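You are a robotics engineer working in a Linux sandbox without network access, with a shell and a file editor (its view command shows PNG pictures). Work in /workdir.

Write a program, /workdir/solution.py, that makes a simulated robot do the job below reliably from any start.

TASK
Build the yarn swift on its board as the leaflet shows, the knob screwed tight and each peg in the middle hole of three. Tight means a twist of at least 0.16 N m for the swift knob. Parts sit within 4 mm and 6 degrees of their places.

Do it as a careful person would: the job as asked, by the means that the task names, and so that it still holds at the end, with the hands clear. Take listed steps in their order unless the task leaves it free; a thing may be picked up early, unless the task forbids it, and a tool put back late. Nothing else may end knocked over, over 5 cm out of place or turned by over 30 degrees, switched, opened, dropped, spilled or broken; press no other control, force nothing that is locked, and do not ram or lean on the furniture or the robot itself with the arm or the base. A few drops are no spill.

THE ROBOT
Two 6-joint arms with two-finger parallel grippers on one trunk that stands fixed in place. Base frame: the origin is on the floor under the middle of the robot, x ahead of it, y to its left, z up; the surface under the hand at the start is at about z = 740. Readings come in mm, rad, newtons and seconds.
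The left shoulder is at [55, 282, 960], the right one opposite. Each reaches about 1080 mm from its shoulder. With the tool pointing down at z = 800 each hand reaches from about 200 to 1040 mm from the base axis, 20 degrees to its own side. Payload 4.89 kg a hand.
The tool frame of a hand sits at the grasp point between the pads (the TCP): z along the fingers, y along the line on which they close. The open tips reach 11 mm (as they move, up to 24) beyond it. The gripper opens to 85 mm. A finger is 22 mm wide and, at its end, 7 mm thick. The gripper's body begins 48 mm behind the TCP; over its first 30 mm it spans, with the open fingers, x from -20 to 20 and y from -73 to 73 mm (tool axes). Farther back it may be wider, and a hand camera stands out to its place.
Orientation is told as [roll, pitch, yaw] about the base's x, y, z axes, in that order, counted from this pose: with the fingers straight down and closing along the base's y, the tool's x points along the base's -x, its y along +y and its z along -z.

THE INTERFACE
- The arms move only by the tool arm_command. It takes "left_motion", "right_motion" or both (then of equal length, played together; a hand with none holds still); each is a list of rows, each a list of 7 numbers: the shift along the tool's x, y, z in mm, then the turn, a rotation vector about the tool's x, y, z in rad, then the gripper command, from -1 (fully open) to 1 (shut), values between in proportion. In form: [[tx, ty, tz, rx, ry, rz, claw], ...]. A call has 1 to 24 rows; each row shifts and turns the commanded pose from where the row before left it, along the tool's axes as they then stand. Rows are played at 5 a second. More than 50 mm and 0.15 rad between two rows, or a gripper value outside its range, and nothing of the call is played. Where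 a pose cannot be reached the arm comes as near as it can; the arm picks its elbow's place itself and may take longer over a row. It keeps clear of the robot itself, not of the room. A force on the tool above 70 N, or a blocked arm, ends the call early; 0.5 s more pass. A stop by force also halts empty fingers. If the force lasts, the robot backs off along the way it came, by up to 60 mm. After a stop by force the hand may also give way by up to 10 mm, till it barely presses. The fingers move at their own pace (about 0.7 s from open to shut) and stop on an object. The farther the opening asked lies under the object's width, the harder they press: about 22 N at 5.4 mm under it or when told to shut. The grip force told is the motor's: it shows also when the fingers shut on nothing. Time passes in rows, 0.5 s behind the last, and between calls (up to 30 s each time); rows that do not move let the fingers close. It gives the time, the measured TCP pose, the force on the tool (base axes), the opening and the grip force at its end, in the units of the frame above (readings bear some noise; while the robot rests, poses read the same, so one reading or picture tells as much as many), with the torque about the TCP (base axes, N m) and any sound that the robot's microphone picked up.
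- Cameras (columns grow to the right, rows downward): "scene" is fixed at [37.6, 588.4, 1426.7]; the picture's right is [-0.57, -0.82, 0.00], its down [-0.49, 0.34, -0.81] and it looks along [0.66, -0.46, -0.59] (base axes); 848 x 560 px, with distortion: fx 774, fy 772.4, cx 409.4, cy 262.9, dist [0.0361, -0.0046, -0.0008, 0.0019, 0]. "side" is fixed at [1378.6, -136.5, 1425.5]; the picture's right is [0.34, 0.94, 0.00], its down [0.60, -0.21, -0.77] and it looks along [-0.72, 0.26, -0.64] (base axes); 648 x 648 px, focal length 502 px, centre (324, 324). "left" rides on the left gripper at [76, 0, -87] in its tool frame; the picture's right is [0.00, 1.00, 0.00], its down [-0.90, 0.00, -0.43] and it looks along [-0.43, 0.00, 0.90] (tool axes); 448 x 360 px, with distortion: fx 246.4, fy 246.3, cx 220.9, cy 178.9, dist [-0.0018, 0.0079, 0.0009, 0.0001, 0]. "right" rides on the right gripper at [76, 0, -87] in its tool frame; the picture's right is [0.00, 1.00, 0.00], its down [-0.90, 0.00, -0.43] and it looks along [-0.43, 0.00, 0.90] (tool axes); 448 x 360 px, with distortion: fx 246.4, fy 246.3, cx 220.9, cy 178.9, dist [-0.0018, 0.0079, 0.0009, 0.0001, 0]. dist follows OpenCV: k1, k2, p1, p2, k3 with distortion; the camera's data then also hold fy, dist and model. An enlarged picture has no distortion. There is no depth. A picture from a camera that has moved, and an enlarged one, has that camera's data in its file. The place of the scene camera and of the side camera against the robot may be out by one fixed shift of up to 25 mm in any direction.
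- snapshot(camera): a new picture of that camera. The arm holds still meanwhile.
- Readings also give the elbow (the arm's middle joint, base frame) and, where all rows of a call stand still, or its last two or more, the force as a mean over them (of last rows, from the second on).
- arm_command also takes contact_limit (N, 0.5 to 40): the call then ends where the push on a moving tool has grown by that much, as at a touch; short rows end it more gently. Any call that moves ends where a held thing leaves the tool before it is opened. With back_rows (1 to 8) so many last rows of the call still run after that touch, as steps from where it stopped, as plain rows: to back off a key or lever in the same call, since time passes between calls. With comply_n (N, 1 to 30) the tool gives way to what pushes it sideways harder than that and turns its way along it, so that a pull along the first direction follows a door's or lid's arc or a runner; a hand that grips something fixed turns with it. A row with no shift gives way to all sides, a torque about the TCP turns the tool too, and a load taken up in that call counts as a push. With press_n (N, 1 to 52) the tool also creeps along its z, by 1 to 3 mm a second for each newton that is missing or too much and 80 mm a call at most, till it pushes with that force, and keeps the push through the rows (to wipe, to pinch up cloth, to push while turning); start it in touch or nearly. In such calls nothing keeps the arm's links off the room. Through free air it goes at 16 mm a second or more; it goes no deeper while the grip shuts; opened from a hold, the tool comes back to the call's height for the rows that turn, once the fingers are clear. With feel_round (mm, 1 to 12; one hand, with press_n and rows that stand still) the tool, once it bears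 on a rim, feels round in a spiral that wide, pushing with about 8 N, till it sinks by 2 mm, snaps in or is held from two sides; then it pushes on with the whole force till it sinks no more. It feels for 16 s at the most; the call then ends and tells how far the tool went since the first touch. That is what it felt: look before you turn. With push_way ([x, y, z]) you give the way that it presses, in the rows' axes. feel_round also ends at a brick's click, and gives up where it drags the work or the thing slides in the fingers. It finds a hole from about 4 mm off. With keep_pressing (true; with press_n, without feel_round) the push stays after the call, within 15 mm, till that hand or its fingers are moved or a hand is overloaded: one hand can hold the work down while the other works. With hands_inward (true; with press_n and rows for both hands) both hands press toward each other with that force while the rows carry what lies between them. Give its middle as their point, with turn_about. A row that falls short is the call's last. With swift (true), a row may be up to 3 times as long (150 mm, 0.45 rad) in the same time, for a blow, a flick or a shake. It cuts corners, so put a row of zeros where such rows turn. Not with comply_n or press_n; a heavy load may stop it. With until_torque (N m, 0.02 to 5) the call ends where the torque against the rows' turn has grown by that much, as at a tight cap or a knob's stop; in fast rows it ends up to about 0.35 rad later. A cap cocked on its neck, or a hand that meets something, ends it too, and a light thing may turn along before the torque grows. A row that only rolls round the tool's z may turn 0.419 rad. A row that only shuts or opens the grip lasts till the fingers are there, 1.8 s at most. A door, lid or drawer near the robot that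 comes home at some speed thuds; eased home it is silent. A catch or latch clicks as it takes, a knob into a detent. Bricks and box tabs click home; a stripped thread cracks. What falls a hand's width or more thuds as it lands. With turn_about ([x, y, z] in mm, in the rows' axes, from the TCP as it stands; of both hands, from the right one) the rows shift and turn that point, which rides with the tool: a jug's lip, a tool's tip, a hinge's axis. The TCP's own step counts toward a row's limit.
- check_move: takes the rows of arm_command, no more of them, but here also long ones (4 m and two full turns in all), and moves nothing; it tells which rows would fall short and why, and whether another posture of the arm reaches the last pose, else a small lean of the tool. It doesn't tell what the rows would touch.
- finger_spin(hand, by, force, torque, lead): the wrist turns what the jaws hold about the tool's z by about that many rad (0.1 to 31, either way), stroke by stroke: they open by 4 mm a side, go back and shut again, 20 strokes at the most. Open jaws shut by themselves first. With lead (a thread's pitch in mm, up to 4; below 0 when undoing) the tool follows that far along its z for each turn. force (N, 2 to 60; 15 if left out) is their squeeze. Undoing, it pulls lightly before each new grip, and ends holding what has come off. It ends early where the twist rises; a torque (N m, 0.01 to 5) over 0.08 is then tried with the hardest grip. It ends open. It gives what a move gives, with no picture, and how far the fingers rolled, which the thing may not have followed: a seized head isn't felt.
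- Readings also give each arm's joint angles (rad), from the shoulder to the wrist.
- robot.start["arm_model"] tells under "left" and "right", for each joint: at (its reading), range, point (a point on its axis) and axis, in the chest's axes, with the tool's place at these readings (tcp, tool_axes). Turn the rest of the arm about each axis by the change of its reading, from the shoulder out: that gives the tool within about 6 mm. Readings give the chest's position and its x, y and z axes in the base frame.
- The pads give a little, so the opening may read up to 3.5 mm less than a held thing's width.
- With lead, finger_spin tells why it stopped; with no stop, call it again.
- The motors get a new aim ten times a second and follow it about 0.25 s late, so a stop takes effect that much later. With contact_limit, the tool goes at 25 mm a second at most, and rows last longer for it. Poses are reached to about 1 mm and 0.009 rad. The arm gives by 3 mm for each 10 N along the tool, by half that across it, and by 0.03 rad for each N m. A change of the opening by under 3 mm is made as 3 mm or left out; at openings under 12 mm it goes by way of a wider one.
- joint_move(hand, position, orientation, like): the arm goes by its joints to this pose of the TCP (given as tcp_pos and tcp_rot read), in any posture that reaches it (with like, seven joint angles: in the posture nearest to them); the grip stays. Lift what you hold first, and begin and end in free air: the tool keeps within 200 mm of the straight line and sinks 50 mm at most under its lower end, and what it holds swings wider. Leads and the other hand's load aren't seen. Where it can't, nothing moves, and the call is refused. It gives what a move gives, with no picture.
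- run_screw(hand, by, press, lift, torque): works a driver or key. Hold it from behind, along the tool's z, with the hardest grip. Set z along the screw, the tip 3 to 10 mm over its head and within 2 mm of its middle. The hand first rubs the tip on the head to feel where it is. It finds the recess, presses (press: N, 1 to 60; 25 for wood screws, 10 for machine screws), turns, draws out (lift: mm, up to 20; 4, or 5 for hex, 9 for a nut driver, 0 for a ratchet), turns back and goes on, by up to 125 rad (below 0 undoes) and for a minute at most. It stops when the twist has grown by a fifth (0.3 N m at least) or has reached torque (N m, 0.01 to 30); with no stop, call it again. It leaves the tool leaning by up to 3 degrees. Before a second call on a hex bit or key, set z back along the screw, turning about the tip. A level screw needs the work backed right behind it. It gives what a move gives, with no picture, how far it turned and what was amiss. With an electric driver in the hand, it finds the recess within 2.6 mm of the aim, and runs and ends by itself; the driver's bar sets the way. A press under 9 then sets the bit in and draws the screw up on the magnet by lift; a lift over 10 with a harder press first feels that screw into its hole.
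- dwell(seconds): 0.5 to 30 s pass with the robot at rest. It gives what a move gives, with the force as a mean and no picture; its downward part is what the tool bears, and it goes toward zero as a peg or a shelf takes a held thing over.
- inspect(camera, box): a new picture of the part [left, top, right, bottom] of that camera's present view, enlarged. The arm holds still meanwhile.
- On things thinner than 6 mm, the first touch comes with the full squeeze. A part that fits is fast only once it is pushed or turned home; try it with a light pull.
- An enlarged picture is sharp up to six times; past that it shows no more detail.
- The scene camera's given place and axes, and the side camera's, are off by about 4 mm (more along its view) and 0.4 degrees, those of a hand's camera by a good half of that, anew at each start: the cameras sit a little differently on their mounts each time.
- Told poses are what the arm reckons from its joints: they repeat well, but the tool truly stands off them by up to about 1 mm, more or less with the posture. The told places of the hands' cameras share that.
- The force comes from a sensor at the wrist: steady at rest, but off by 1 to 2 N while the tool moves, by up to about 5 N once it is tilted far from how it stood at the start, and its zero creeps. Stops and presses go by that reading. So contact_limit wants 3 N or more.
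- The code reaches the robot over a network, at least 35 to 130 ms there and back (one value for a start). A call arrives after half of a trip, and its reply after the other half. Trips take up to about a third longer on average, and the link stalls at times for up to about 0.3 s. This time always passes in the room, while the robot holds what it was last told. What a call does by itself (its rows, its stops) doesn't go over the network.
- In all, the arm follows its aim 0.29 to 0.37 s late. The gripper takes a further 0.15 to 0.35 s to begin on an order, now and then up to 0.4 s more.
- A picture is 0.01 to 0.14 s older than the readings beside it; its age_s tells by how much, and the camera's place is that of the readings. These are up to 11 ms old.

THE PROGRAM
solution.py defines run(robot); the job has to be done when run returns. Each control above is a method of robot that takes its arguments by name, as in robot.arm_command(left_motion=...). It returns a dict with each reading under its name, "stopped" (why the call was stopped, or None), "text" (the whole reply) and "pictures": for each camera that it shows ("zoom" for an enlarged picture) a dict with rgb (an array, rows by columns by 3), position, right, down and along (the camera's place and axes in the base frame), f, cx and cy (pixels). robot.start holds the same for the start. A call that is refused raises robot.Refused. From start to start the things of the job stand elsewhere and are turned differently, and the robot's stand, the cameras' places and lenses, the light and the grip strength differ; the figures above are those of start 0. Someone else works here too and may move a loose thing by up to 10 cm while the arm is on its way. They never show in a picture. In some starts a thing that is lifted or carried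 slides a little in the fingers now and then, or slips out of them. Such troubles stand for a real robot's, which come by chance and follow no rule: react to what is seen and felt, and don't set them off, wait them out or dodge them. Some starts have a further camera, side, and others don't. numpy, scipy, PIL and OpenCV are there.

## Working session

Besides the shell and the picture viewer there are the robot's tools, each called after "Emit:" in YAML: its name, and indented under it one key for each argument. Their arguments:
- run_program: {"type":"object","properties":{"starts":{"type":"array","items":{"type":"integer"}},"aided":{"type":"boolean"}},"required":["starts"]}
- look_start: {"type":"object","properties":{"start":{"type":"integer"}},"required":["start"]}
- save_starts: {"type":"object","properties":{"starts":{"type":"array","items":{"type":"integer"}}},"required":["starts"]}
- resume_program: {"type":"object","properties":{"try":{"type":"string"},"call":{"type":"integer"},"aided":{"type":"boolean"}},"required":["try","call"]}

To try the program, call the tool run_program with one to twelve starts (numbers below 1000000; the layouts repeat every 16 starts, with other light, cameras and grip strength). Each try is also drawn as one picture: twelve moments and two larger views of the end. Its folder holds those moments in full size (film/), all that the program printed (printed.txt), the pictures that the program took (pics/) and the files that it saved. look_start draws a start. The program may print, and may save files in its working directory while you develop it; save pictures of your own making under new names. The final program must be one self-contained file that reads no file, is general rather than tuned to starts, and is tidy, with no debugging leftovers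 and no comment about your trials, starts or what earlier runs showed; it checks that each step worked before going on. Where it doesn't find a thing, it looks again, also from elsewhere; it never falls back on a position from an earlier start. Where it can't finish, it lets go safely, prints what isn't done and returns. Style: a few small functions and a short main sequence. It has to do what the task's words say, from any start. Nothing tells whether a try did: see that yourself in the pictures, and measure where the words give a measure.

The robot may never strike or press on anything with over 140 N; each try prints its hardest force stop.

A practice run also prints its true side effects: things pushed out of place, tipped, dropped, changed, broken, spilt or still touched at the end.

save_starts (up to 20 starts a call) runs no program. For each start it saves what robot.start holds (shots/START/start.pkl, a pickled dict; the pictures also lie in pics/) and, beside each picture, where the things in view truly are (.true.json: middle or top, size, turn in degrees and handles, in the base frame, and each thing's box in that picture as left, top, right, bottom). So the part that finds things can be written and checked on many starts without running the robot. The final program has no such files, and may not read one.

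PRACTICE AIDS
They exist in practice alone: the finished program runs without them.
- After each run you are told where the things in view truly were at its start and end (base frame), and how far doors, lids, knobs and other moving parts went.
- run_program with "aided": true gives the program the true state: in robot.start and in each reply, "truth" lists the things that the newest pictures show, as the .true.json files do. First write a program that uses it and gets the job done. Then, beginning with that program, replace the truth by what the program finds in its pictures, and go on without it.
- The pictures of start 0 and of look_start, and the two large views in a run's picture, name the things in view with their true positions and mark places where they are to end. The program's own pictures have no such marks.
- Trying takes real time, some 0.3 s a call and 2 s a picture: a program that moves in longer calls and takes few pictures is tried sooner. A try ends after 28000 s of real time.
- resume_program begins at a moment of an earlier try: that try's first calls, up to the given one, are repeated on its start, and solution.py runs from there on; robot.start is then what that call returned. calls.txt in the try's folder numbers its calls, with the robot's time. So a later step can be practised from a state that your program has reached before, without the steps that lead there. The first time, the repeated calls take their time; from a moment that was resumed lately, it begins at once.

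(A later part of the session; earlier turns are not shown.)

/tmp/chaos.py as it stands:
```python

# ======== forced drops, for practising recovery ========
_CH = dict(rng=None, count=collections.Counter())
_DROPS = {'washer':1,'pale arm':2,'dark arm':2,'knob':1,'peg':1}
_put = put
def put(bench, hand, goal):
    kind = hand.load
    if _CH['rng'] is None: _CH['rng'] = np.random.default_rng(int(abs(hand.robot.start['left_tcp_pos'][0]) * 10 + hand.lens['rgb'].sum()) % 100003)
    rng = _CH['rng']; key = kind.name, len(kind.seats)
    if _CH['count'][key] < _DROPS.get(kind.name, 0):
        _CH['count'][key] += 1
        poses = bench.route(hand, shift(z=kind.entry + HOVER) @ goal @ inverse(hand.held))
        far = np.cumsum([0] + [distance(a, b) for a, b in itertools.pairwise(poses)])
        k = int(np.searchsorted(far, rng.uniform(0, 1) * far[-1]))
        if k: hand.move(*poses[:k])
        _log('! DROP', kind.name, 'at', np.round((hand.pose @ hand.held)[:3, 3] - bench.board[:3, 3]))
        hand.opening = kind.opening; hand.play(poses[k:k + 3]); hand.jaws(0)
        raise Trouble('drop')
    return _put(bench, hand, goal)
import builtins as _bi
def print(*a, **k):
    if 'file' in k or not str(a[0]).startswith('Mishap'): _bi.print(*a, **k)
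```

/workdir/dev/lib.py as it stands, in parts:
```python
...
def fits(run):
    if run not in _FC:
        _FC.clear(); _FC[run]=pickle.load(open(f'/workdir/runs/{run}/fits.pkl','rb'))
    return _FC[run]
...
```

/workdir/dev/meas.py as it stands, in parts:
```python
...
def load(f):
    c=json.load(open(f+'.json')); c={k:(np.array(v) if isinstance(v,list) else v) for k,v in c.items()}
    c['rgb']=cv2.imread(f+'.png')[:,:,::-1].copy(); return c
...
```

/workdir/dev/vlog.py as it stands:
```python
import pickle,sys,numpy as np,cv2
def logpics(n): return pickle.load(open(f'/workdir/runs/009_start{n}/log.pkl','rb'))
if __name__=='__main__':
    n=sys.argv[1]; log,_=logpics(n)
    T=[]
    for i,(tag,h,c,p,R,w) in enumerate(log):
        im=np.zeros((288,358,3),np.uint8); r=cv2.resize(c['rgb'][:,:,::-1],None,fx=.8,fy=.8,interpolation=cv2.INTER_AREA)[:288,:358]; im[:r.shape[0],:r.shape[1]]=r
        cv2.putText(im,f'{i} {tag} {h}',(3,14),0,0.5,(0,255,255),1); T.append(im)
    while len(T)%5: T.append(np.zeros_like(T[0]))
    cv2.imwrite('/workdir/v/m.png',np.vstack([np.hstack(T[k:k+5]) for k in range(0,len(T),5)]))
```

```bash
cd /workdir && cat src/g_steps.py && cat dev/wrap.py dev/chaos.py mk.sh chaos.sh
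```

```text
# ---------------------------------------------------------------- handling parts

PRESS = 8
SNUG, TIGHT = 0.1, 0.22
LAST_BIT = 32


def swivel(pose, centre, degrees):
    """Poses that take the tool round an upright axis."""
    return [shift(*centre) @ turn(Z, part) @ shift(*-centre) @ pose
            for part in np.linspace(0, degrees, int(abs(degrees) / 8.2) + 2)[1:]]


def squeeze(hand, kind):
    hand.jaws(0)
    if all(abs(hand.width - width) > 3 for width in kind.widths):
        hand.jaws(kind.opening)
        raise Trouble(f'the jaws missed the {kind.name}')


def release(hand, opening):
    hand.jaws(opening)
    hand.load = None
    hand.glide(hand.pose @ shift(z=-STAND_OFF))


def reach(bench, hand, kind, stance, grip):
    """Look at a part from just behind the grip, and bring the open jaws round it. Gives its pose."""
    hand.jaws(kind.opening)
    bench.travel(hand, stance @ grip @ shift(z=-STAND_OFF))
    stance = sight(bench, hand, kind, stance)
    hand.glide(stance @ grip @ shift(z=-STAND_OFF + 15))
    if hand.play([stance @ grip], stride=5, contact_limit=6):
        if distance(hand.pose, stance @ grip) > 3:
            raise Trouble(f'the fingers met something on their way to the {kind.name}')
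        hand.move(shift(z=1.5) @ hand.pose)
    return stance


def take(bench, kind, plan):
    """Grip a part, and lift it unless it comes from the other hand."""
    hand, giver = plan.hand, bench.other(plan.hand)
    stance = reach(bench, hand, kind, plan.start, plan.grip)
    squeeze(hand, kind)
    kind.loose = [pose for pose in kind.loose if distance(pose, plan.start) > 1]
    hand.load, hand.held = kind, inverse(plan.grip)
    hand.held[[0, 2], 3] = (inverse(hand.pose) @ stance)[[0, 2], 3]
    if giver.load:
        release(giver, kind.opening)
    else:
        hand.move(shift(z=kind.entry + HOVER) @ hand.pose, stride=12)


def sight_load(hand, view):
    """Bring the held part's pose in the fingers up to date."""
    held, kind = hand.pose @ hand.held, hand.load
    guesses = [shift(z=-slide) @ hand.pose @ turn(Y, pitch) @ hand.held
               for slide in (0, 5, 10) for pitch in (0, 6, -6, 14, -14)]
    held, score = best_fit(kind.solids, guesses, view, enough=0.75, reach=3, slack=(2, 0.3, 2, 0.5, 2, 0.5),
                           axes=hand.pose[:3, :3])
    if score < 0.5:
        raise Trouble(f'the {kind.name} is not seen in the fingers')
    hand.held = inverse(hand.pose) @ held


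def aim(bench, hand):
    """Look at the held part and the swift. Gives the tool pose that puts the one in its seat on the other."""
    kind = hand.load
    seat = (bench.swift @ kind.seats[0])[:3, 3]
    around = carry(bench.swift, np.vstack([solid.points for solid in bench.built]))
    around = around[np.linalg.norm(around - seat, axis=1) < 90]
    view = hand.look(np.vstack([around, carry(hand.pose @ hand.held, kind.points)]), bench.screens())
    sight_load(hand, view)
    view.screens[1:] = bench.screens()
    sight_swift(bench, view, 12)
    seat = levelled(bench.swift @ kind.seats[0], (bench.swift @ kind.seats[0])[2, 3])
    return kind.nearest_stance(seat, hand.pose @ hand.held) @ inverse(hand.held)


def line_up(bench, hand):
    """Bring the held part to just over its seat. Gives the tool's height with the part in the seat."""
    kind = hand.load
    for share in (1, 0.6, 0.6, 0.6):
        seated = aim(bench, hand)
        over, foot = shift(z=kind.entry + 3) @ seated, carry(hand.held, kind.points[:, 2].min() * Z)
        gap = carry(over, foot) - carry(hand.pose, foot)
        if np.degrees(np.linalg.norm(spin_of(inverse(hand.pose) @ over))) > 0.8:
            hand.move(over, stride=8)
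        elif np.linalg.norm(gap * (1, 1, 0.2)) > 0.5:
            hand.move(shift(*share * gap) @ hand.pose, stride=8)
        else:
            break
    return seated[2, 3]


def insert(bench, hand):
    """Lower the held part into its seat, stirring it lightly where it catches, and see that it went in."""
    height = line_up(bench, hand)
    for radius in (0, 0.7, 1.2, 1.8):
        if radius:
            circle = [carry(turn(Z, way), (radius, 0, -0.5)) for way in range(0, 361, 45)]
            hand.move(*(shift(*step) @ hand.pose for step in [*circle, (0, 0, -0.5)]))
        hand.play([shift(z=height + 0.3 - hand.pose[2, 3]) @ hand.pose], stride=2, contact_limit=5)
        if hand.pose[2, 3] < height + 2.5:
            break
    if distance(hand.pose, aim(bench, hand)) > 3.5:
        raise Trouble(f'the {hand.load.name} did not go in')


def put(bench, hand, goal):
    """Take the held part to its seat, put it in and let go."""
    kind = hand.load
    hover = shift(z=kind.entry + HOVER) @ goal @ inverse(hand.held)
    bench.travel(hand, hover)
    for tries_left in (3, 2, 1, 0):
        try:
            insert(bench, hand)
            break
        except Trouble:
            if not tries_left or not hand.holding():
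                raise
            hand.move(shift(z=hover[2, 3] - hand.pose[2, 3]) @ hand.pose, stride=8)
    release(hand, kind.opening)
    kind.loose.append(sight(bench, hand, kind, bench.swift @ kind.seats[0]))


def set_down(bench, hand, goal):
    """Lower the held part to a free place till it touches, and let go."""
    kind = hand.load
    bench.travel(hand, shift(z=HOVER) @ goal @ inverse(hand.held))
    hand.play([shift(z=-HOVER - 1) @ hand.pose], stride=2, contact_limit=4)
    release(hand, kind.opening)
    kind.loose.append(goal)


def best_stroke(bench, kind, pose):
    """The hand, grip and first stance from which the knob can be turned farthest, and how far that is."""
    stances = np.array([pose @ turn(Z, -spin) for spin in range(0, 720, 6)])
    relief, strokes = bench.relief(), []
    for hand, grip in itertools.product(bench.hands, kind.grips[::len(DEPTHS)]):
        if angle(grip[:3, 2], -Z) < 30:
            costs = effort(hand, stances @ grip, kind)
            free = [cost < np.inf and relief.headroom(hand.body(tool, kind.opening)) > 2
                    for tool, cost in zip(stances @ grip, costs)]
            runs = [list(run) for clear, run in itertools.groupby(range(len(free)), free.__getitem__) if clear]
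            strokes += [(len(run) - 10 * costs[run].mean(), hand, grip, stances[run[0]], 6 * len(run) - 6)
                        for run in runs if len(run) > 10]
    if not strokes:
        raise Trouble('no hand can turn the knob')
    return max(strokes, key=lambda stroke: stroke[0])[1:]


def wind(hand, centre, span):
    """Turn the gripped knob by span at most: briskly while it runs free, then bit by bit. Tells if it is tight."""
    slack = hand.twist
    hand.move(*swivel(hand.pose, centre, -4))
    if hand.twist - slack < SNUG:
        if hand.play(swivel(hand.pose, centre, LAST_BIT - span), until_torque=SNUG):
            hand.move(shift(z=-PRESS) @ hand.pose, stride=3)
        elif hand.twist - slack < SNUG:
            return False
    for _ in range(4, LAST_BIT, 4):
        before = hand.twist
        hand.move(*swivel(hand.pose, centre, -4))
        if min(before, hand.twist) - slack > TIGHT:
            return True
    return False


def tighten(bench, kind):
    """Screw the knob down till it is tight, pressing the base to the board so that it can't turn along."""
    hand, grip, stance, span = best_stroke(bench, kind, bench.swift @ KNOB_HOME)
    rise = kind.loose[0][2, 3] - stance[2, 3]
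    knob = reach(bench, hand, kind, shift(z=rise) @ stance, shift(z=-rise) @ grip)
    start = hand.pose
    for _ in range(3600 // (span - LAST_BIT)):
        squeeze(hand, kind)
        hand.move(shift(z=-PRESS) @ hand.pose, stride=3)
        tight = wind(hand, knob[:3, 3], span)
        hand.move(shift(z=PRESS - 1) @ hand.pose, stride=3)
        if tight:
            release(hand, kind.opening)
            return sight(bench, hand, kind, bench.swift @ KNOB_HOME)
        hand.jaws(kind.opening)
        hand.glide(start)
    raise Trouble('the knob does not get tight')


def is_seated(bench, kind, pose):
    seat = bench.swift @ kind.seats[0]
    x, y, z = pose[:3, 3] - seat[:3, 3]
    sunk = seat[2, 3] - (bench.swift @ KNOB_HOME)[2, 3] if kind.solids is KNOB else 0
    return np.hypot(x, y) < 5 and -4 - sunk < z < 4 and angle(pose[:3, 2], Z) < 8


def install(bench, kind):
    """Get one part of this kind into the next empty seat, by way of the board if it lies awkwardly."""
    for _ in range(4):
        if not kind.loose:
            raise Trouble(f'no {kind.name} is seen')
        for pose in kind.loose:
            if is_seated(bench, kind, pose):
                return bench.build_in(kind, tighten(bench, kind) if kind.solids is KNOB else pose)
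        plan = choose(bench, kind)
        take(bench, kind, plan)
        while plan.goal is None:
            plan, offer = choose_meeting(bench, plan.hand)
            bench.travel(bench.other(plan.hand), offer)
            take(bench, kind, plan)
        if is_seated(bench, kind, plan.goal):
            put(bench, plan.hand, plan.goal)
        else:
            set_down(bench, plan.hand, plan.goal)
            survey(bench)
    raise Trouble(f'the {kind.name} is not in its place')


def square_up(bench):
    """Turn the finished cross back square to the board, if it has spun."""
    cross = Kind('cross', bench.built, [], 0, [28], [(80, 0, 41), (-80, 0, 41)])
    for _ in range(8):
        hand = bench.next_viewpoint()
        sight_swift(bench, hand.look(carry(bench.swift, cross.points), bench.screens()), 90)
        skew = (heading_of(bench.swift) - heading_of(bench.board) + 90) % 180 - 90
        if abs(skew) < 1.3:
            return
        ways = holds(bench, cross, bench.swift, itertools.product(bench.hands, range(len(cross.grips))))
        if not ways:
            break
        (hand, number), (_, stance) = min(ways.items(), key=lambda way: way[1][0] + cross.weakness[way[0][1]])
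        stance = reach(bench, hand, cross, stance, cross.grips[number])
        squeeze(hand, cross)
        hand.move(*swivel(hand.pose, stance[:3, 3], -np.clip(skew, -20, 20)), stride=3)
        bench.swift = bench.swift @ turn(Z, -np.clip(skew, -20, 20))
        release(hand, cross.opening)
    raise Trouble('the cross is not square to the board')


# ---------------------------------------------------------------- the job

def free_hands(bench):
    """Draw empty hands back, and set down what a hand still holds."""
    for hand in bench.hands:
        if not hand.holding() and distance(hand.pose, hand.home) > 30:
            release(hand, max(hand.opening, hand.width + 16 * (hand.opening == 0)))
    for hand in bench.hands:
        if hand.load:
            kind = hand.load
            hand.glide(shift(z=kind.entry + HOVER) @ hand.pose)
            places = [stance for place in free_places(bench, kind) for stance in kind.stances(place)]
            costs = effort(hand, np.array(places) @ inverse(hand.held), kind)
            set_down(bench, hand, places[costs.argmin()])


def persist(bench, step, *args):
    """Do a step; after a mishap free the hands, look round afresh and try again."""
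    for attempt in range(8):
        try:
            if attempt:
                free_hands(bench)
                if args:
                    survey(bench)
            return step(bench, *args)
        except (Trouble, bench.hands[0].robot.Refused) as trouble:
            print(f'Mishap: {trouble}.')
    raise Trouble('too many mishaps')


def run(robot):
    bench = Bench(robot)
    try:
        for step in (calibrate, find_board, survey):
            persist(bench, step)
        for kind in bench.empty_seats():
            persist(bench, install, kind)
        persist(bench, square_up)
        print('The yarn swift is built.')
    except Trouble:
        print('Not done:', ', '.join(kind.name for kind in bench.empty_seats()) or 'squaring the cross')
        free_hands(bench)
    for hand in bench.hands:
        bench.travel(hand, hand.home)

# ======== development wrapper ========
import time as _time, traceback as _tb, pickle as _pk, sys as _sys
np.set_printoptions(precision=2, suppress=True, linewidth=200)
_L = open('log.txt', 'w', buffering=1); _S = dict(n=0, clock=0, truth=[], fits=[], depth=0)
def _log(*a): print('%6.1f' % _S['clock'], *a, file=_L)
def _ps(T): return '%s tilt %.1f hd %.1f' % (np.round(T[:3, 3], 1), angle(T[:3, 2], Z), heading_of(T))
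def _name(solids):
    for k, v in dict(washer=WASHER, pale=PALE_ARM, dark=DARK_ARM, knob=KNOB, peg=PEG, pads=PADS).items():
        if v is solids: return k
    return 'base'
class _Robot:
    def __init__(s, r): s.r = r; s.start = r.start; s.Refused = r.Refused
    def __getattr__(s, name):
        def call(**kw):
            r = getattr(s.r, name)(**kw)
            _S['clock'] = r.get('clock', _S['clock'])
            if 'truth' in r and r['truth']: _S['truth'] = r['truth']
            if name == 'inspect': _S['n'] += 1; _S.setdefault('truths', {})[_S['n']] = _S['truth']
            if name == 'arm_command':
                h = [k for k in kw if k.endswith('motion')][0]; rows = kw[h]; h = h[:-7]
                _log('   cmd', h[0], len(rows), {k: v for k, v in kw.items() if 'motion' not in k} or '', r[h + '_tcp_pos'], 'w', r[h + '_gripper_width'], 'f', r[h + '_wrist_force'], 'mz', r[h + '_moment'][2], 'q4 %.2f q7 %.2f' % (r[h + '_joint angles'][3], r[h + '_joint angles'][6]), 'STOP ' + r['stopped'][:90] if r['stopped'] else '',
                     [l[:150] for l in r['text'].split('\n') if l.strip() and not l.startswith(('left_', 'right_', 'clock', 'chest', 'stopped')) and 'joints allow' not in l] or '')
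            return r
        return call
_fit, _best = fit, best_fit
def _note(solids, guess, view, res, how):
    pose, score = res; nm = _name(solids)
    if pose is None: return
    tr = [t for t in _S['truth'] if nm in t['name'] and 'centre' in t]; err = ''
    if tr:
        c = pose[:3, 3] + (31.5 * Z if nm == 'base' else 0)
        t = min(tr, key=lambda t: np.linalg.norm(np.array(t['centre']) - c)); err = 'err %s true tilt %s yaw %s' % (np.round(c - t['centre'], 1), t.get('tilt'), t.get('yaw'))
        if nm == 'base': err += ' pale %s' % [(t['yaw'], t['tilt']) for t in _S['truth'] if 'pale' in t['name']]
    _log('  fit#%d %s %.2f' % (_S['n'], nm, score), _ps(pose), 'moved', np.round(pose[:3, 3] - guess[:3, 3], 1), err)
    _S['fits'].append(dict(n=_S['n'], name=nm, pose=pose, guess=guess, score=score, how=how, camera=view.camera, f=view.focal, c=view.centre, caller=_sys._getframe(2).f_code.co_name,
        solids=[(s.corners, s.tint, s.hollow) for s in solids] if nm == 'base' else None, truth=tr,
        screens=[('self' if so is solids else [(s.corners, s.tint, s.hollow) for s in so], p) for so, p in view.screens]))
    _S.setdefault('pics', {})[_S['n']] = view.raw
_vi = View.__init__
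def _vinit(s, picture, *a):
    _vi(s, picture, *a); s.raw = picture['rgb']
    if _sys._getframe(2).f_code.co_name == 'survey':
        b = _sys._getframe(2).f_locals['bench']
        _S.setdefault('surveys', []).append(dict(n=_S['n'], clock=_S['clock'], rgb=s.raw, f=s.focal, c=s.centre, camera=s.camera, board=b.board, swift=b.swift, left=len(b.empty_seats()), truth=_S['truth'], grip=s.screens[0][1], width=_sys._getframe(2).f_locals['hand'].width))
View.__init__ = _vinit
def fit(solids, pose, view, **how):
    res = _fit(solids, pose, view, **how)
    if not _S['depth']: _note(solids, pose, view, res, how)
    return res
def best_fit(solids, guesses, view, **how):
    _S['depth'] += 1
    try: res = _best(solids, guesses, view, **how)
    finally: _S['depth'] -= 1
    if len(guesses): _note(solids, guesses[0], view, res, how)
    return res
def _trace(name):
    f = globals()[name]
    def g(*a, **k):
        _log('>', name, *[x.name for x in a if hasattr(x, 'name')])
        try: r = f(*a, **k)
        except Trouble as e: _log('!', name, e); raise
        if name == 'choose': _log('  plan', r.hand.name, 'cost %.1f' % r.cost, 'inlean %.0f' % np.degrees(np.arctan2(-r.grip[0, 2], -r.grip[2, 2])), 'grip', np.round(r.grip[:3, 3], 1), 'from', _ps(r.start), 'to', _ps(r.goal) if r.goal is not None else None)
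        if name == 'wind': _log('  twist %.2f' % a[0].twist)
        if name == 'best_stroke': _log('  stroke', r[0].name, 'lean %.0f' % angle(r[1][:3, 2], -Z), r[3])
        return r
    globals()[name] = g
for _n in 'calibrate find_board survey choose take put insert set_down best_stroke wind choose_meeting tighten install square_up free_hands release line_up'.split(): _trace(_n)
_run = run
def run(robot):
    t = _time.time()
    try: _run(_Robot(robot))
    except Exception: _log(_tb.format_exc()); print(_tb.format_exc()[-700:])
    print('clock %.0f real %.0f pics %d' % (_S['clock'], _time.time() - t, _S['n']))
    _pk.dump((_S['fits'], _S.get('pics', {})), open('fits.pkl', 'wb')); _pk.dump(_S.get('surveys'), open('surveys.pkl', 'wb'))

# ======== forced drops, for practising recovery ========
_CH = dict(rng=None, count=collections.Counter())
_DROPS = DROPS
_put = put
def put(bench, hand, goal):
    kind = hand.load
    if _CH['rng'] is None: _CH['rng'] = np.random.default_rng(int(abs(hand.robot.start['left_tcp_pos'][0]) * 10 + hand.lens['rgb'].sum()) % 100003)
    rng = _CH['rng']; key = kind.name, len(kind.seats)
    if _CH['count'][key] < _DROPS.get(kind.name, 0):
        _CH['count'][key] += 1
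        poses = bench.route(hand, shift(z=kind.entry + HOVER) @ goal @ inverse(hand.held))
        far = np.cumsum([0] + [distance(a, b) for a, b in itertools.pairwise(poses)])
        k = int(np.searchsorted(far, rng.uniform(0, 1) * far[-1]))
        if k: hand.move(*poses[:k])
        _log('! DROP', kind.name, 'at', np.round((hand.pose @ hand.held)[:3, 3] - bench.board[:3, 3]))
        hand.opening = kind.opening; hand.play(poses[k:k + 3]); hand.jaws(0)
        raise Trouble('drop')
    return _put(bench, hand, goal)
import builtins as _bi
def print(*a, **k):
    if 'file' in k or not str(a[0]).startswith('Mishap'): _bi.print(*a, **k)
#!/bin/bash
cd /workdir; { for f in src/[a-y]_*.py; do cat $f; echo; done; } | python -c "
import sys,re; s=sys.stdin.read(); s=re.sub(r'\n{4,}','\n\n\n',s); s=re.sub(r'\n+(# -{20})',r'\n\n\n\1',s); sys.stdout.write(s.rstrip()+'\n')" > final.py
if [ "$1" = final ]; then cp final.py solution.py; else cat final.py dev/wrap.py $2 > solution.py; fi
python -m py_compile solution.py && wc -l final.py
#!/bin/bash
cd /workdir; sed "s/= DROPS/= $1/" dev/chaos.py > /tmp/chaos.py; ./mk.sh x /tmp/chaos.py
```

```bash
cd /workdir && cat dev/lib.py dev/n2.py dev/n3.py dev/drops.py summ.py dev/ed.py; ls runs; ls runs/012_start0 | head -30; df -h /workdir | tail -1
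```

```text
import sys,glob,pickle,json,numpy as np,cv2
sys.path.insert(0,'/workdir/dev')
for f in sorted(glob.glob('/workdir/src/[a-y]_*.py')): exec(compile(open(f).read(),f,'exec'))
np.set_printoptions(precision=2, suppress=True, linewidth=200)
from vlog import logpics
STARTS=[0,1,2,3,4,5,6,8,10,11,14,15]
def told(c): return frame(np.stack([c['right'],c['down'],c['along']],1),c['position'])
def loadpic(f):
    c=json.load(open(f+'.json')); c={k:(np.array(v) if isinstance(v,list) else v) for k,v in c.items()}
    c['rgb']=cv2.imread(f+'.png')[:,:,::-1].copy(); return c
def draw(view,items,k=2,gamma=.7,tag='',marks=True):
    im=cv2.resize((255*(np.clip(view.rgb[:,:,::-1],0,255)/255)**gamma).astype(np.uint8),None,fx=k,fy=k,interpolation=cv2.INTER_CUBIC)
    for solids,pose in items:
        P,O,T,_=outline(solids,pose,view.eye,view.shows)
        if len(P)==0: continue
        g,c=edges(view,P,O,T,.7)
        ok=(abs(g)<.35+view.grain(P))&(c>.15)
        for u,o in zip(view.pixels(P),ok): cv2.circle(im,tuple(int(16*((a+.5)*k-.5)) for a in u),int(16*max(.8,k*.55)),(0,255,0) if o or not marks else (0,0,255),-1,cv2.LINE_AA,4)
    cv2.putText(im,tag,(3,16),0,.55,(0,255,255),1,cv2.LINE_AA)
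    return im
def sheet(ims,cols,f='/workdir/v/m.png'):
    h=max(i.shape[0] for i in ims); w=max(i.shape[1] for i in ims)
    T=[np.pad(i,((0,h-i.shape[0]),(0,w-i.shape[1]),(0,0))) for i in ims]
    while len(T)%cols: T.append(np.zeros_like(T[0]))
    cv2.imwrite(f,np.vstack([np.hstack(T[k:k+cols]) for k in range(0,len(T),cols)]))
CAL=pickle.load(open('/workdir/dev/cal.pkl','rb'))
def gscreen(w): return gripper(round(w))[0]
def lview(n,entry):
    tag,h,c,p,R,w=entry
    cam=told(c)@CAL[n,h][0]
    return View(c,cam,[(gscreen(w),cam@inverse(CAL[n,h][1]))])
def tune(build,x0,cases,rounds=3,reach=1.5,verbose=True):
    """joint Gauss-Newton on the dimensions, poses refitted"""
    x=np.array(x0,float); poses=[c[1] for c in cases]
    for r in range(rounds):
        sol=build(x); alt=[build(x+.3*e) for e in np.eye(len(x))]
        A=np.eye(len(x))*3; b=np.zeros(len(x)); sc=[]
        for i,(v,T0,slack) in enumerate(cases):
            T,s=fit(sol,T0,v,reach=4,slack=slack); poses[i]=T; sc.append(s)
            P,O,Ti,_=outline(sol,T,v.eye,v.shows)
            if len(P)<10: continue
            g,c=edges(v,P,O,Ti,reach)
            J=[]
            for a in alt:
                P2,O2,_,_=outline(a,T,v.eye,v.shows)
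                rays=unit(P-v.eye); D=P2[None]-P[:,None]; D2=D-(D*rays[:,None]).sum(2,keepdims=True)*rays[:,None]
                k=(np.linalg.norm(D2,axis=2)+3*(1-O@O2.T)).argmin(1); d=D[np.arange(len(P)),k]
                J.append(np.clip((d*(O+O2[k])/2).sum(1)/.3,-1.5,1.5))
            L=np.hstack([np.array(J).T,O,np.cross(P-T[:3,3],O)])
            sg=.1+v.grain(P); w=c/(1+(g/(3*sg))**2)**2/(3*sg)**2
            H=L.T*w@L; h=L.T@(w*g); n=len(x)
            st=1/np.array([*slack[:3],*np.radians(slack[3:])])**2
            H[n:,n:]+=np.diag(st); h[n:]-=st*np.r_[T[:3,3]-T0[:3,3],spin_of(frame(T[:3,:3]@T0[:3,:3].T))]
            K=H[:n,n:]@np.linalg.inv(H[n:,n:]); A+=H[:n,:n]-K@H[n:,:n]; b+=h[:n]-K@h[n:]
        x+=np.clip(np.linalg.solve(A,b),-1,1)
        if verbose: print(x,'score %.2f min %.2f'%(np.mean(sc),np.min(sc)))
    return x,poses
def truths(th,k): return [t for t in th if k in t['name']]
MODELS=dict(washer=WASHER,pale=PALE_ARM,dark=DARK_ARM,knob=KNOB,peg=PEG,pads=PADS)
_FC={}
def fits(run):
    if run not in _FC:
        _FC.clear(); _FC[run]=pickle.load(open(f'/workdir/runs/{run}/fits.pkl','rb'))
    return _FC[run]
def fview(run,f,screens=True):
    solids=MODELS.get(f['name']) or [Solid(*s) for s in f['solids']]
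    sc=[(solids if isinstance(so,str) else [Solid(*s) for s in so],p) for so,p in f['screens']] if screens else []
    v=View(dict(rgb=fits(run)[1][f['n']],f=f['f'],cx=f['c'][0],cy=f['c'][1]),f['camera'],sc); v.raw=fits(run)[1][f['n']]
    return v,solids
def crop(v,pts,size=200,tag='',gamma=.6):
    at=v.pixels(pts); c=(at.min(0)+at.max(0))/2; r=np.ptp(at,axis=0).max()/2; k=size/2/r
    im=cv2.warpAffine(v.raw[:,:,::-1],np.array([[k,0,size/2-k*c[0]],[0,k,size/2-k*c[1]]]),(size,size),flags=cv2.INTER_CUBIC)
    im=(255*(im/255)**gamma).astype(np.uint8); cv2.putText(im,tag,(2,12),0,.4,(0,255,255),1,cv2.LINE_AA); return im
from lib import *
import os
R=collections.defaultdict(list)
for run in sorted(os.listdir('/workdir/runs')):
    if run[:3] not in('011','012'): continue
    done=set()
    for f in fits(run)[0]:
        if f['name'] in('pale','dark') and f['score']>.8 and f['truth'] and f['caller'] in('examine','spot') and f['n'] not in done:
            t=f['truth'][0]
            if t['tilt'] in(0,1,2,179,180,178) and np.linalg.norm(f['pose'][:3,3]-t['centre'])<5 and t['centre'][2]<770:
                done.add(f['n']); v,s=fview(run,f,False); T=f['pose']
                if T[2,2]<0: T=T@turn(X,180)
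                xs=np.arange(-24,25,2.)
                P=carry(T,[[(x,y,9) for x in xs] for y in (-10,-8,8,10)])
                b=v.read(v.rgb,P).mean((0,2))
                inner=b[abs(xs)<=14].min(); outer=min(b[xs<-16].mean(),b[xs>16].mean())
                R[f['name'],'notch up' if (t['tilt']>90)!=(f['name']=='pale') else 'notch down'].append(inner/outer)
for k,v in R.items(): print(k,len(v),np.percentile(v,[0,5,50,95,100]))
from lib import *
import os,time
def shares(solids,pose,view):
    P,O,T,W=outline(solids,pose,view.eye,view.shows)
    if len(P)<20: return 0,0
    g,c=edges(view,P,O,T,.7); found=np.clip(c/.3,0,1)*(abs(g)<.35+view.grain(P))
    d=O@view.camera[:3,:2]; ways=np.array([[np.cos(a),np.sin(a)] for a in np.arange(12)*np.pi/12]); w=W[:,None]*(d@ways.T)**2
    return np.average(found,weights=W),((found@w)/w.sum(0)).min()
if __name__=='__main__':
  R=collections.defaultdict(list); t0=time.time()
  for run in sorted(os.listdir('/workdir/runs')):
    if run[:3] not in('011','012'): continue
    done=collections.Counter()
    for f in fits(run)[0]:
        if f['name'] in MODELS and f['truth'] and f['score']>.45:
            t=min(f['truth'],key=lambda t:np.linalg.norm(f['pose'][:3,3]-t['centre'])); tl=angle(f['pose'][:3,2],Z)
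            e=np.linalg.norm(f['pose'][:3,3]-t['centre']); dt=abs(tl-t['tilt']); 
            if f['name'] in('washer','pale','dark'): dt=min(dt,abs(180-tl-t['tilt']))
            ok=e<4 and dt<6; bad=e>10 or dt>25
            c={'spot':'survey','examine':'survey'}.get(f['caller'],f['caller'])
            key=(f['name'],c,'ok' if ok else 'BAD' if bad else 'so')
            if key[2]=='so' or done[key]>=4: continue
            done[key]+=1
            v,s=fview(run,f); R[key].append((f['score'],*shares(s,f['pose'],v)))
  for k in sorted(R):
    v=np.array(R[k]); q=[0,10,50] if k[2]=='ok' else [50,90,100]
    print('%-7s%-11s%-4s%4d'%(*k,len(v)),q,'old',np.percentile(v[:,0],q),'all',np.percentile(v[:,1],q),'worst',np.percentile(v[:,2],q))
import sys,glob,re,pickle
for d in sorted(glob.glob('/workdir/runs/%s*'%sys.argv[1]),key=lambda d:int(d.split('start')[1])):
    L=open(d+'/log.txt').read().split('\n'); print(d.split('/')[-1]); last=None; n=0; want=None; seen=0
    for l in L:
        m=re.match(r'\s*([\d.]+) (.*)',l)
        if not m: continue
        t,r=m.groups()
        if r.startswith('! DROP'): want=r.split()[2]; seen=0; print('  ',t,r[2:],end=' '); last='drop'; n=0
        elif want and 'fit#' in r and (' %s '%want) in r and 'err' in r and not seen:
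            w=r.split(); sc=float(w[2]); x=re.search(r'\[([^\]]*)\] tilt ([\d.]+).*err \[([^\]]*)\] true tilt (\d+) yaw (\S+)',r)
            p=[float(a)-float(b) for a,b in zip(x.group(1).split(),x.group(3).split())]
            print('-> true',[round(a) for a in p],'tilt',x.group(4),'yaw',x.group(5),end=' '); seen=1
        elif r.startswith('> choose ') and want: print('| found',end=' '); want=None
        elif r.startswith('! install'):
            msg=r[10:]
            if msg!=last and msg!='drop': print('\n        ',t,msg,end=' ')
            last=msg
        elif r.startswith('> choose_meeting'): print('| handover',end=' ')
        elif r.startswith('> set_down'): print('| setdown',end=' ')
        elif r.startswith('> put') and last: print('| put'); last=None
        elif 'STOP' in r and 'force on the tool changed' not in r and 'torque grew' not in r: print('\n        ',t,r[r.index('STOP'):][:110],end=' ')
    print()
#!/usr/bin/env python
"""compact summary of try folders: summ.py 011 [-v]"""
import sys,glob,re,collections,os
for d in sorted(glob.glob('/workdir/runs/%s*'%sys.argv[1]),key=lambda d:int(d.split('start')[1])):
    if not os.path.exists(d+'/log.txt'): print(d,'no log'); continue
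    L=open(d+'/log.txt').read().split('\n'); n=int(d.split('start')[1])
    step=''; sc=collections.defaultdict(list); tw=[]; out=[]; fmax=0; plans=[]; last=None; stirs=0
    for i,l in enumerate(L):
        m=re.match(r'\s*([\d.]+) (.*)',l)
        if not m:
            if l.strip(): out.append('   '+l[:160])
            continue
        t,r=m.groups()
        if r.startswith('> '): step=r[2:]
        elif r.startswith('! '):
            msg=r.split(' ',2)[2]
            if last!=(t,msg): out.append('   %s %s'%(t,r))
            last=(t,msg)
        elif 'fit#' in r:
            w=r.split()
            if not step.startswith(('survey','calib')): sc[w[1]].append(float(w[2]))
        elif r.strip().startswith('twist'): tw.append(r.split()[1])
        elif r.strip().startswith('plan'):
            w=r.split(); plans.append('%s%s'%(w[1][0],w[5]))
        elif r.strip().startswith('stroke'): plans.append('['+' '.join(r.split()[1:])+']')
        elif r.strip().startswith('cmd'):
            f=re.search(r' f \[([^\]]*)\]',r); F=sum(float(x)**2 for x in f.group(1).split(','))**.5
            if not step.startswith(('wind','best_stroke')): fmax=max(fmax,F)
            if 'STOP' in r and 'until_torque' not in r: out.append('   %s stop in %s z%s F%.1f'%(t,step,re.search(r'([\d.]+)\] w',r).group(1),F))
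            x=re.search(r"\[['\"](.*)\]$",r)
            if x: out.append('   %s %s: %s'%(t,step,x.group(1)[:110]))
    print('%s L%d t=%s Fmax %.0f | %s | tw %s | min'%(os.path.basename(d),n%16,t,fmax,' '.join(plans),' '.join(tw[-2:])+'(%d)'%len(tw)),' '.join('%s %.2f'%(k[:4],min(v)) for k,v in sc.items()))
    k=int(sys.argv[2]) if len(sys.argv)>2 else 8
    for o in out[:k]: print(o)
    if len(out)>k: print('   ... %d more'%(len(out)-k))
def sub(p,*pairs):
    p='/workdir/'+p; s=open(p).read()
    for a,b in pairs:
        assert s.count(a)==1,(p,a,s.count(a))
        s=s.replace(a,b)
    open(p,'w').write(s)
def between(p,a,b,new):
    p='/workdir/'+p; s=open(p).read(); i=s.index(a); j=s.index(b,i) if b else len(s)
    open(p,'w').write(s[:i]+new+s[j:])
002_start1
004_start13
005_start13
006_start13
007_start13
008_start13
009_start0
009_start1
009_start10
009_start11
009_start14
009_start15
009_start2
009_start3
009_start4
009_start5
009_start6
009_start8
010_start13
011_start0
011_start1
011_start10
011_start11
011_start14
011_start15
011_start2
011_start3
011_start4
011_start5
011_start6
011_start8
012_start0
012_start1
012_start12
012_start13
012_start14
012_start2
012_start7
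012_start9
calls.txt
film
film.png
fits.pkl
log.txt
pics
printed.txt
solution.py
surveys.pkl
/dev/vda        252G  3.7G   78G   5% /
```

```bash
cd /workdir && python dev/drops.py 012 2>&1 | cut -c1-260 | head -80
```

```text
012_start0
   96.1 DROP washer at [ -6.  32. 100.] -> true [734, 127, 757] tilt 180 yaw -141.0 | found | put
| handover | handover    251.3 DROP pale arm at [-124.   -8.  158.] -> true [578, 1, 761] tilt 0 yaw -93.0 | found 
         349.6 the pale arm lies where no hand can grip it 
012_start1
   98.8 DROP washer at [ -0.   0. 100.] -> true [805, -40, 779] tilt 0 yaw -107.0 | found | handover | handover    218.4 DROP pale arm at [-219.   43.  177.] -> true [642, -16, 761] tilt 180 yaw -87.0 | found | handover | handover    403.9 DROP pale arm at [-1

         648.7 the pale arm did not go in | setdown 
         655.0 STOP stopped in row 11 (right hand): the held thing left the tool; the commanded pose is now th  | handover | handover | put

         805.4 the dark arm lies where no hand can grip it 
012_start2
   93.3 DROP washer at [  5.  51. 100.] -> true [1035, 214, 752] tilt 160 yaw -146.0 | found 
         112.2 the washer lies where no hand can grip it 
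012_start7
   99.0 DROP washer at [ 10. 136. 100.] -> true [862, 90, 757] tilt 180 yaw 157.0 | found | put
| handover | handover    264.0 DROP pale arm at [-28.   3. 112.] -> true [855, -39, 793] tilt 180 yaw -90.0 | found | handover 
         431.7 the left hand was stopped on its way 
012_start9

         79.8 the jaws missed the washer    148.7 DROP washer at [ 4. 14. 99.] -> true [805, 110, 779] tilt 0 yaw 95.0 | found | handover 
         251.0 the pale arm is not where it should be | setdown 
         324.9 the pale arm lies where no hand can grip it 
012_start12
   97.3 DROP washer at [ 2. 29. 99.] -> true [808, 133, 757] tilt 0 yaw -1.0 | found | put

         207.6 STOP stopped in row 5 (right hand): the held thing left the tool; the commanded pose is now the  
         207.6 the right hand was stopped on its way | handover    325.5 DROP pale arm at [-85.  17. 142.] -> true [631, -21, 761] tilt 180 yaw -97.0 | found 
         394.3 the pale arm lies where no hand can grip it | handover | handover 
         546.9 the pale arm is not where it should be | setdown 
         658.9 the pale arm lies where no hand can grip it 
012_start13
   88.0 DROP washer at [ 4. 27. 99.] -> true [1136, 2391, 21] tilt 90 yaw 80.0 
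         187.3 no washer is seen 
012_start14
   94.9 DROP washer at [ -6. 127. 100.] -> true [800, 74, 757] tilt 0 yaw -54.0 | found | put
| handover | handover    263.7 DROP pale arm at [  1.  -0. 105.] -> true [825, -42, 790] tilt 131 yaw 87.0 | found 
         340.4 the pale arm lies where no hand can grip it 
         504.6 the jaws missed the pale arm 
         569.6 the pale arm lies where no hand can grip it 
```

```bash
cd /workdir/dev && export OMP_NUM_THREADS=1 OPENBLAS_NUM_THREADS=1 && cat > q1.py <<'EOF'
from lib import *
import os
S=pickle.load(open('/workdir/runs/012_start14/surveys.pkl','rb'))
print(len(S)); 
for t in S[-1]['truth']: print(t)
for run in sorted(os.listdir('/workdir/runs')):
    if run[:3] not in('011','012'): continue
    seen={}
    for f in fits(run)[0]:
        if f['name'] in('pale','dark') and f['truth'] and f['caller'] in('examine','spot'):
            t=f['truth'][0]
            key=(f['name'],tuple(int(a) for a in t['centre']),t['tilt'],t['yaw'])
            seen.setdefault(key,set()).add(f['n'])
    print(run,' '.join('%s%s/%s:%d'%(k[0][0],k[1][2],k[2],len(v)) for k,v in seen.items()))
EOF
python q1.py | cut -c1-330
```

```text
17
{'name': 'bearing washer', 'centre': [804.0, -40.0, 779.0], 'size': [40.0, 40.0, 10.0], 'yaw': 6.0, 'tilt': 0, 'foot_top_z': [774.0, 784.0]}
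{'name': 'pale swift arm', 'centre': [832.0, -42.0, 788.0], 'size': [420.0, 28.0, 18.0], 'yaw': 87.0, 'tilt': 156, 'foot_top_z': [774.0, 802.0]}
{'name': 'dark swift arm', 'centre': [625.0, -40.0, 761.0], 'size': [420.0, 28.0, 18.0], 'yaw': -90.0, 'tilt': 0, 'foot_top_z': [752.0, 770.0]}
{'name': 'swift peg', 'centre': [735.0, 230.0, 797.0], 'size': [18.0, 18.0, 87.0], 'yaw': -90.0, 'tilt': 0, 'foot_top_z': [754.0, 841.0]}
{'name': 'swift peg', 'centre': [805.0, 230.0, 797.0], 'size': [18.0, 18.0, 87.0], 'yaw': -90.0, 'tilt': 0, 'foot_top_z': [754.0, 841.0]}
{'name': 'swift peg', 'centre': [735.0, -310.0, 797.0], 'size': [18.0, 18.0, 87.0], 'yaw': -90.0, 'tilt': 0, 'foot_top_z': [754.0, 841.0]}
{'name': 'swift peg', 'centre': [805.0, -310.0, 797.0], 'size': [18.0, 18.0, 87.0], 'yaw': -90.0, 'tilt': 0, 'foot_top_z': [754.0, 841.0]}
{'name': 'swift knob', 'centre': [970.0, -177.0, 754.0], 'size': [32.0, 32.0, 32.0], 'yaw': 63.0, 'tilt': 67, 'foot_top_z': [728.0, 781.0]}
{'name': 'swift base', 'centre': [805.0, -40.0, 783.0], 'size': [160.0, 160.0, 63.0], 'yaw': -90.0, 'tilt': 0, 'foot_top_z': [752.0, 815.0]}
{'name': 'swift board', 'centre': [755.0, -40.0, 755.0], 'size': [680.0, 330.0, 30.0], 'yaw': -90.0, 'tilt': 0, 'foot_top_z': [740.0, 770.0]}
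011_start0 p761/0:1 d761/0:8 p766/90:164
011_start1 p761/0:1 d760/20:21
011_start10 p761/0:1 d761/0:1
011_start11 p761/0:1 d761/0:1
011_start14 p761/0:1 d761/0:1
011_start15 p761/0:1 d761/0:1
011_start2 p761/0:1 d761/0:1
011_start3 p761/0:1 d761/0:1
011_start4 p761/0:1 d761/0:1
011_start5 p761/0:1 d761/0:1
011_start6 p761/0:1 d761/0:1
011_start8 p761/0:1 d761/0:1
012_start0 p761/0:2 d761/0:3 p761/0:24 d761/0:17
012_start1 p761/0:2 d760/20:9 p761/180:2 p761/0:2 d749/0:27 p761/180:2
012_start12 p761/0:2 d761/0:15 p761/0:2 p761/180:4 p766/90:8 d761/0:9
012_start13 p761/0:8 d761/0:8
012_start14 p761/0:2 d761/0:14 p790/131:3 p788/156:4
012_start2 p761/0:2 d761/0:2
012_start7 p761/0:2 d761/0:9 p793/180:1
012_start9 p761/0:3 d761/0:5 p761/0:14 d761/0:11
```

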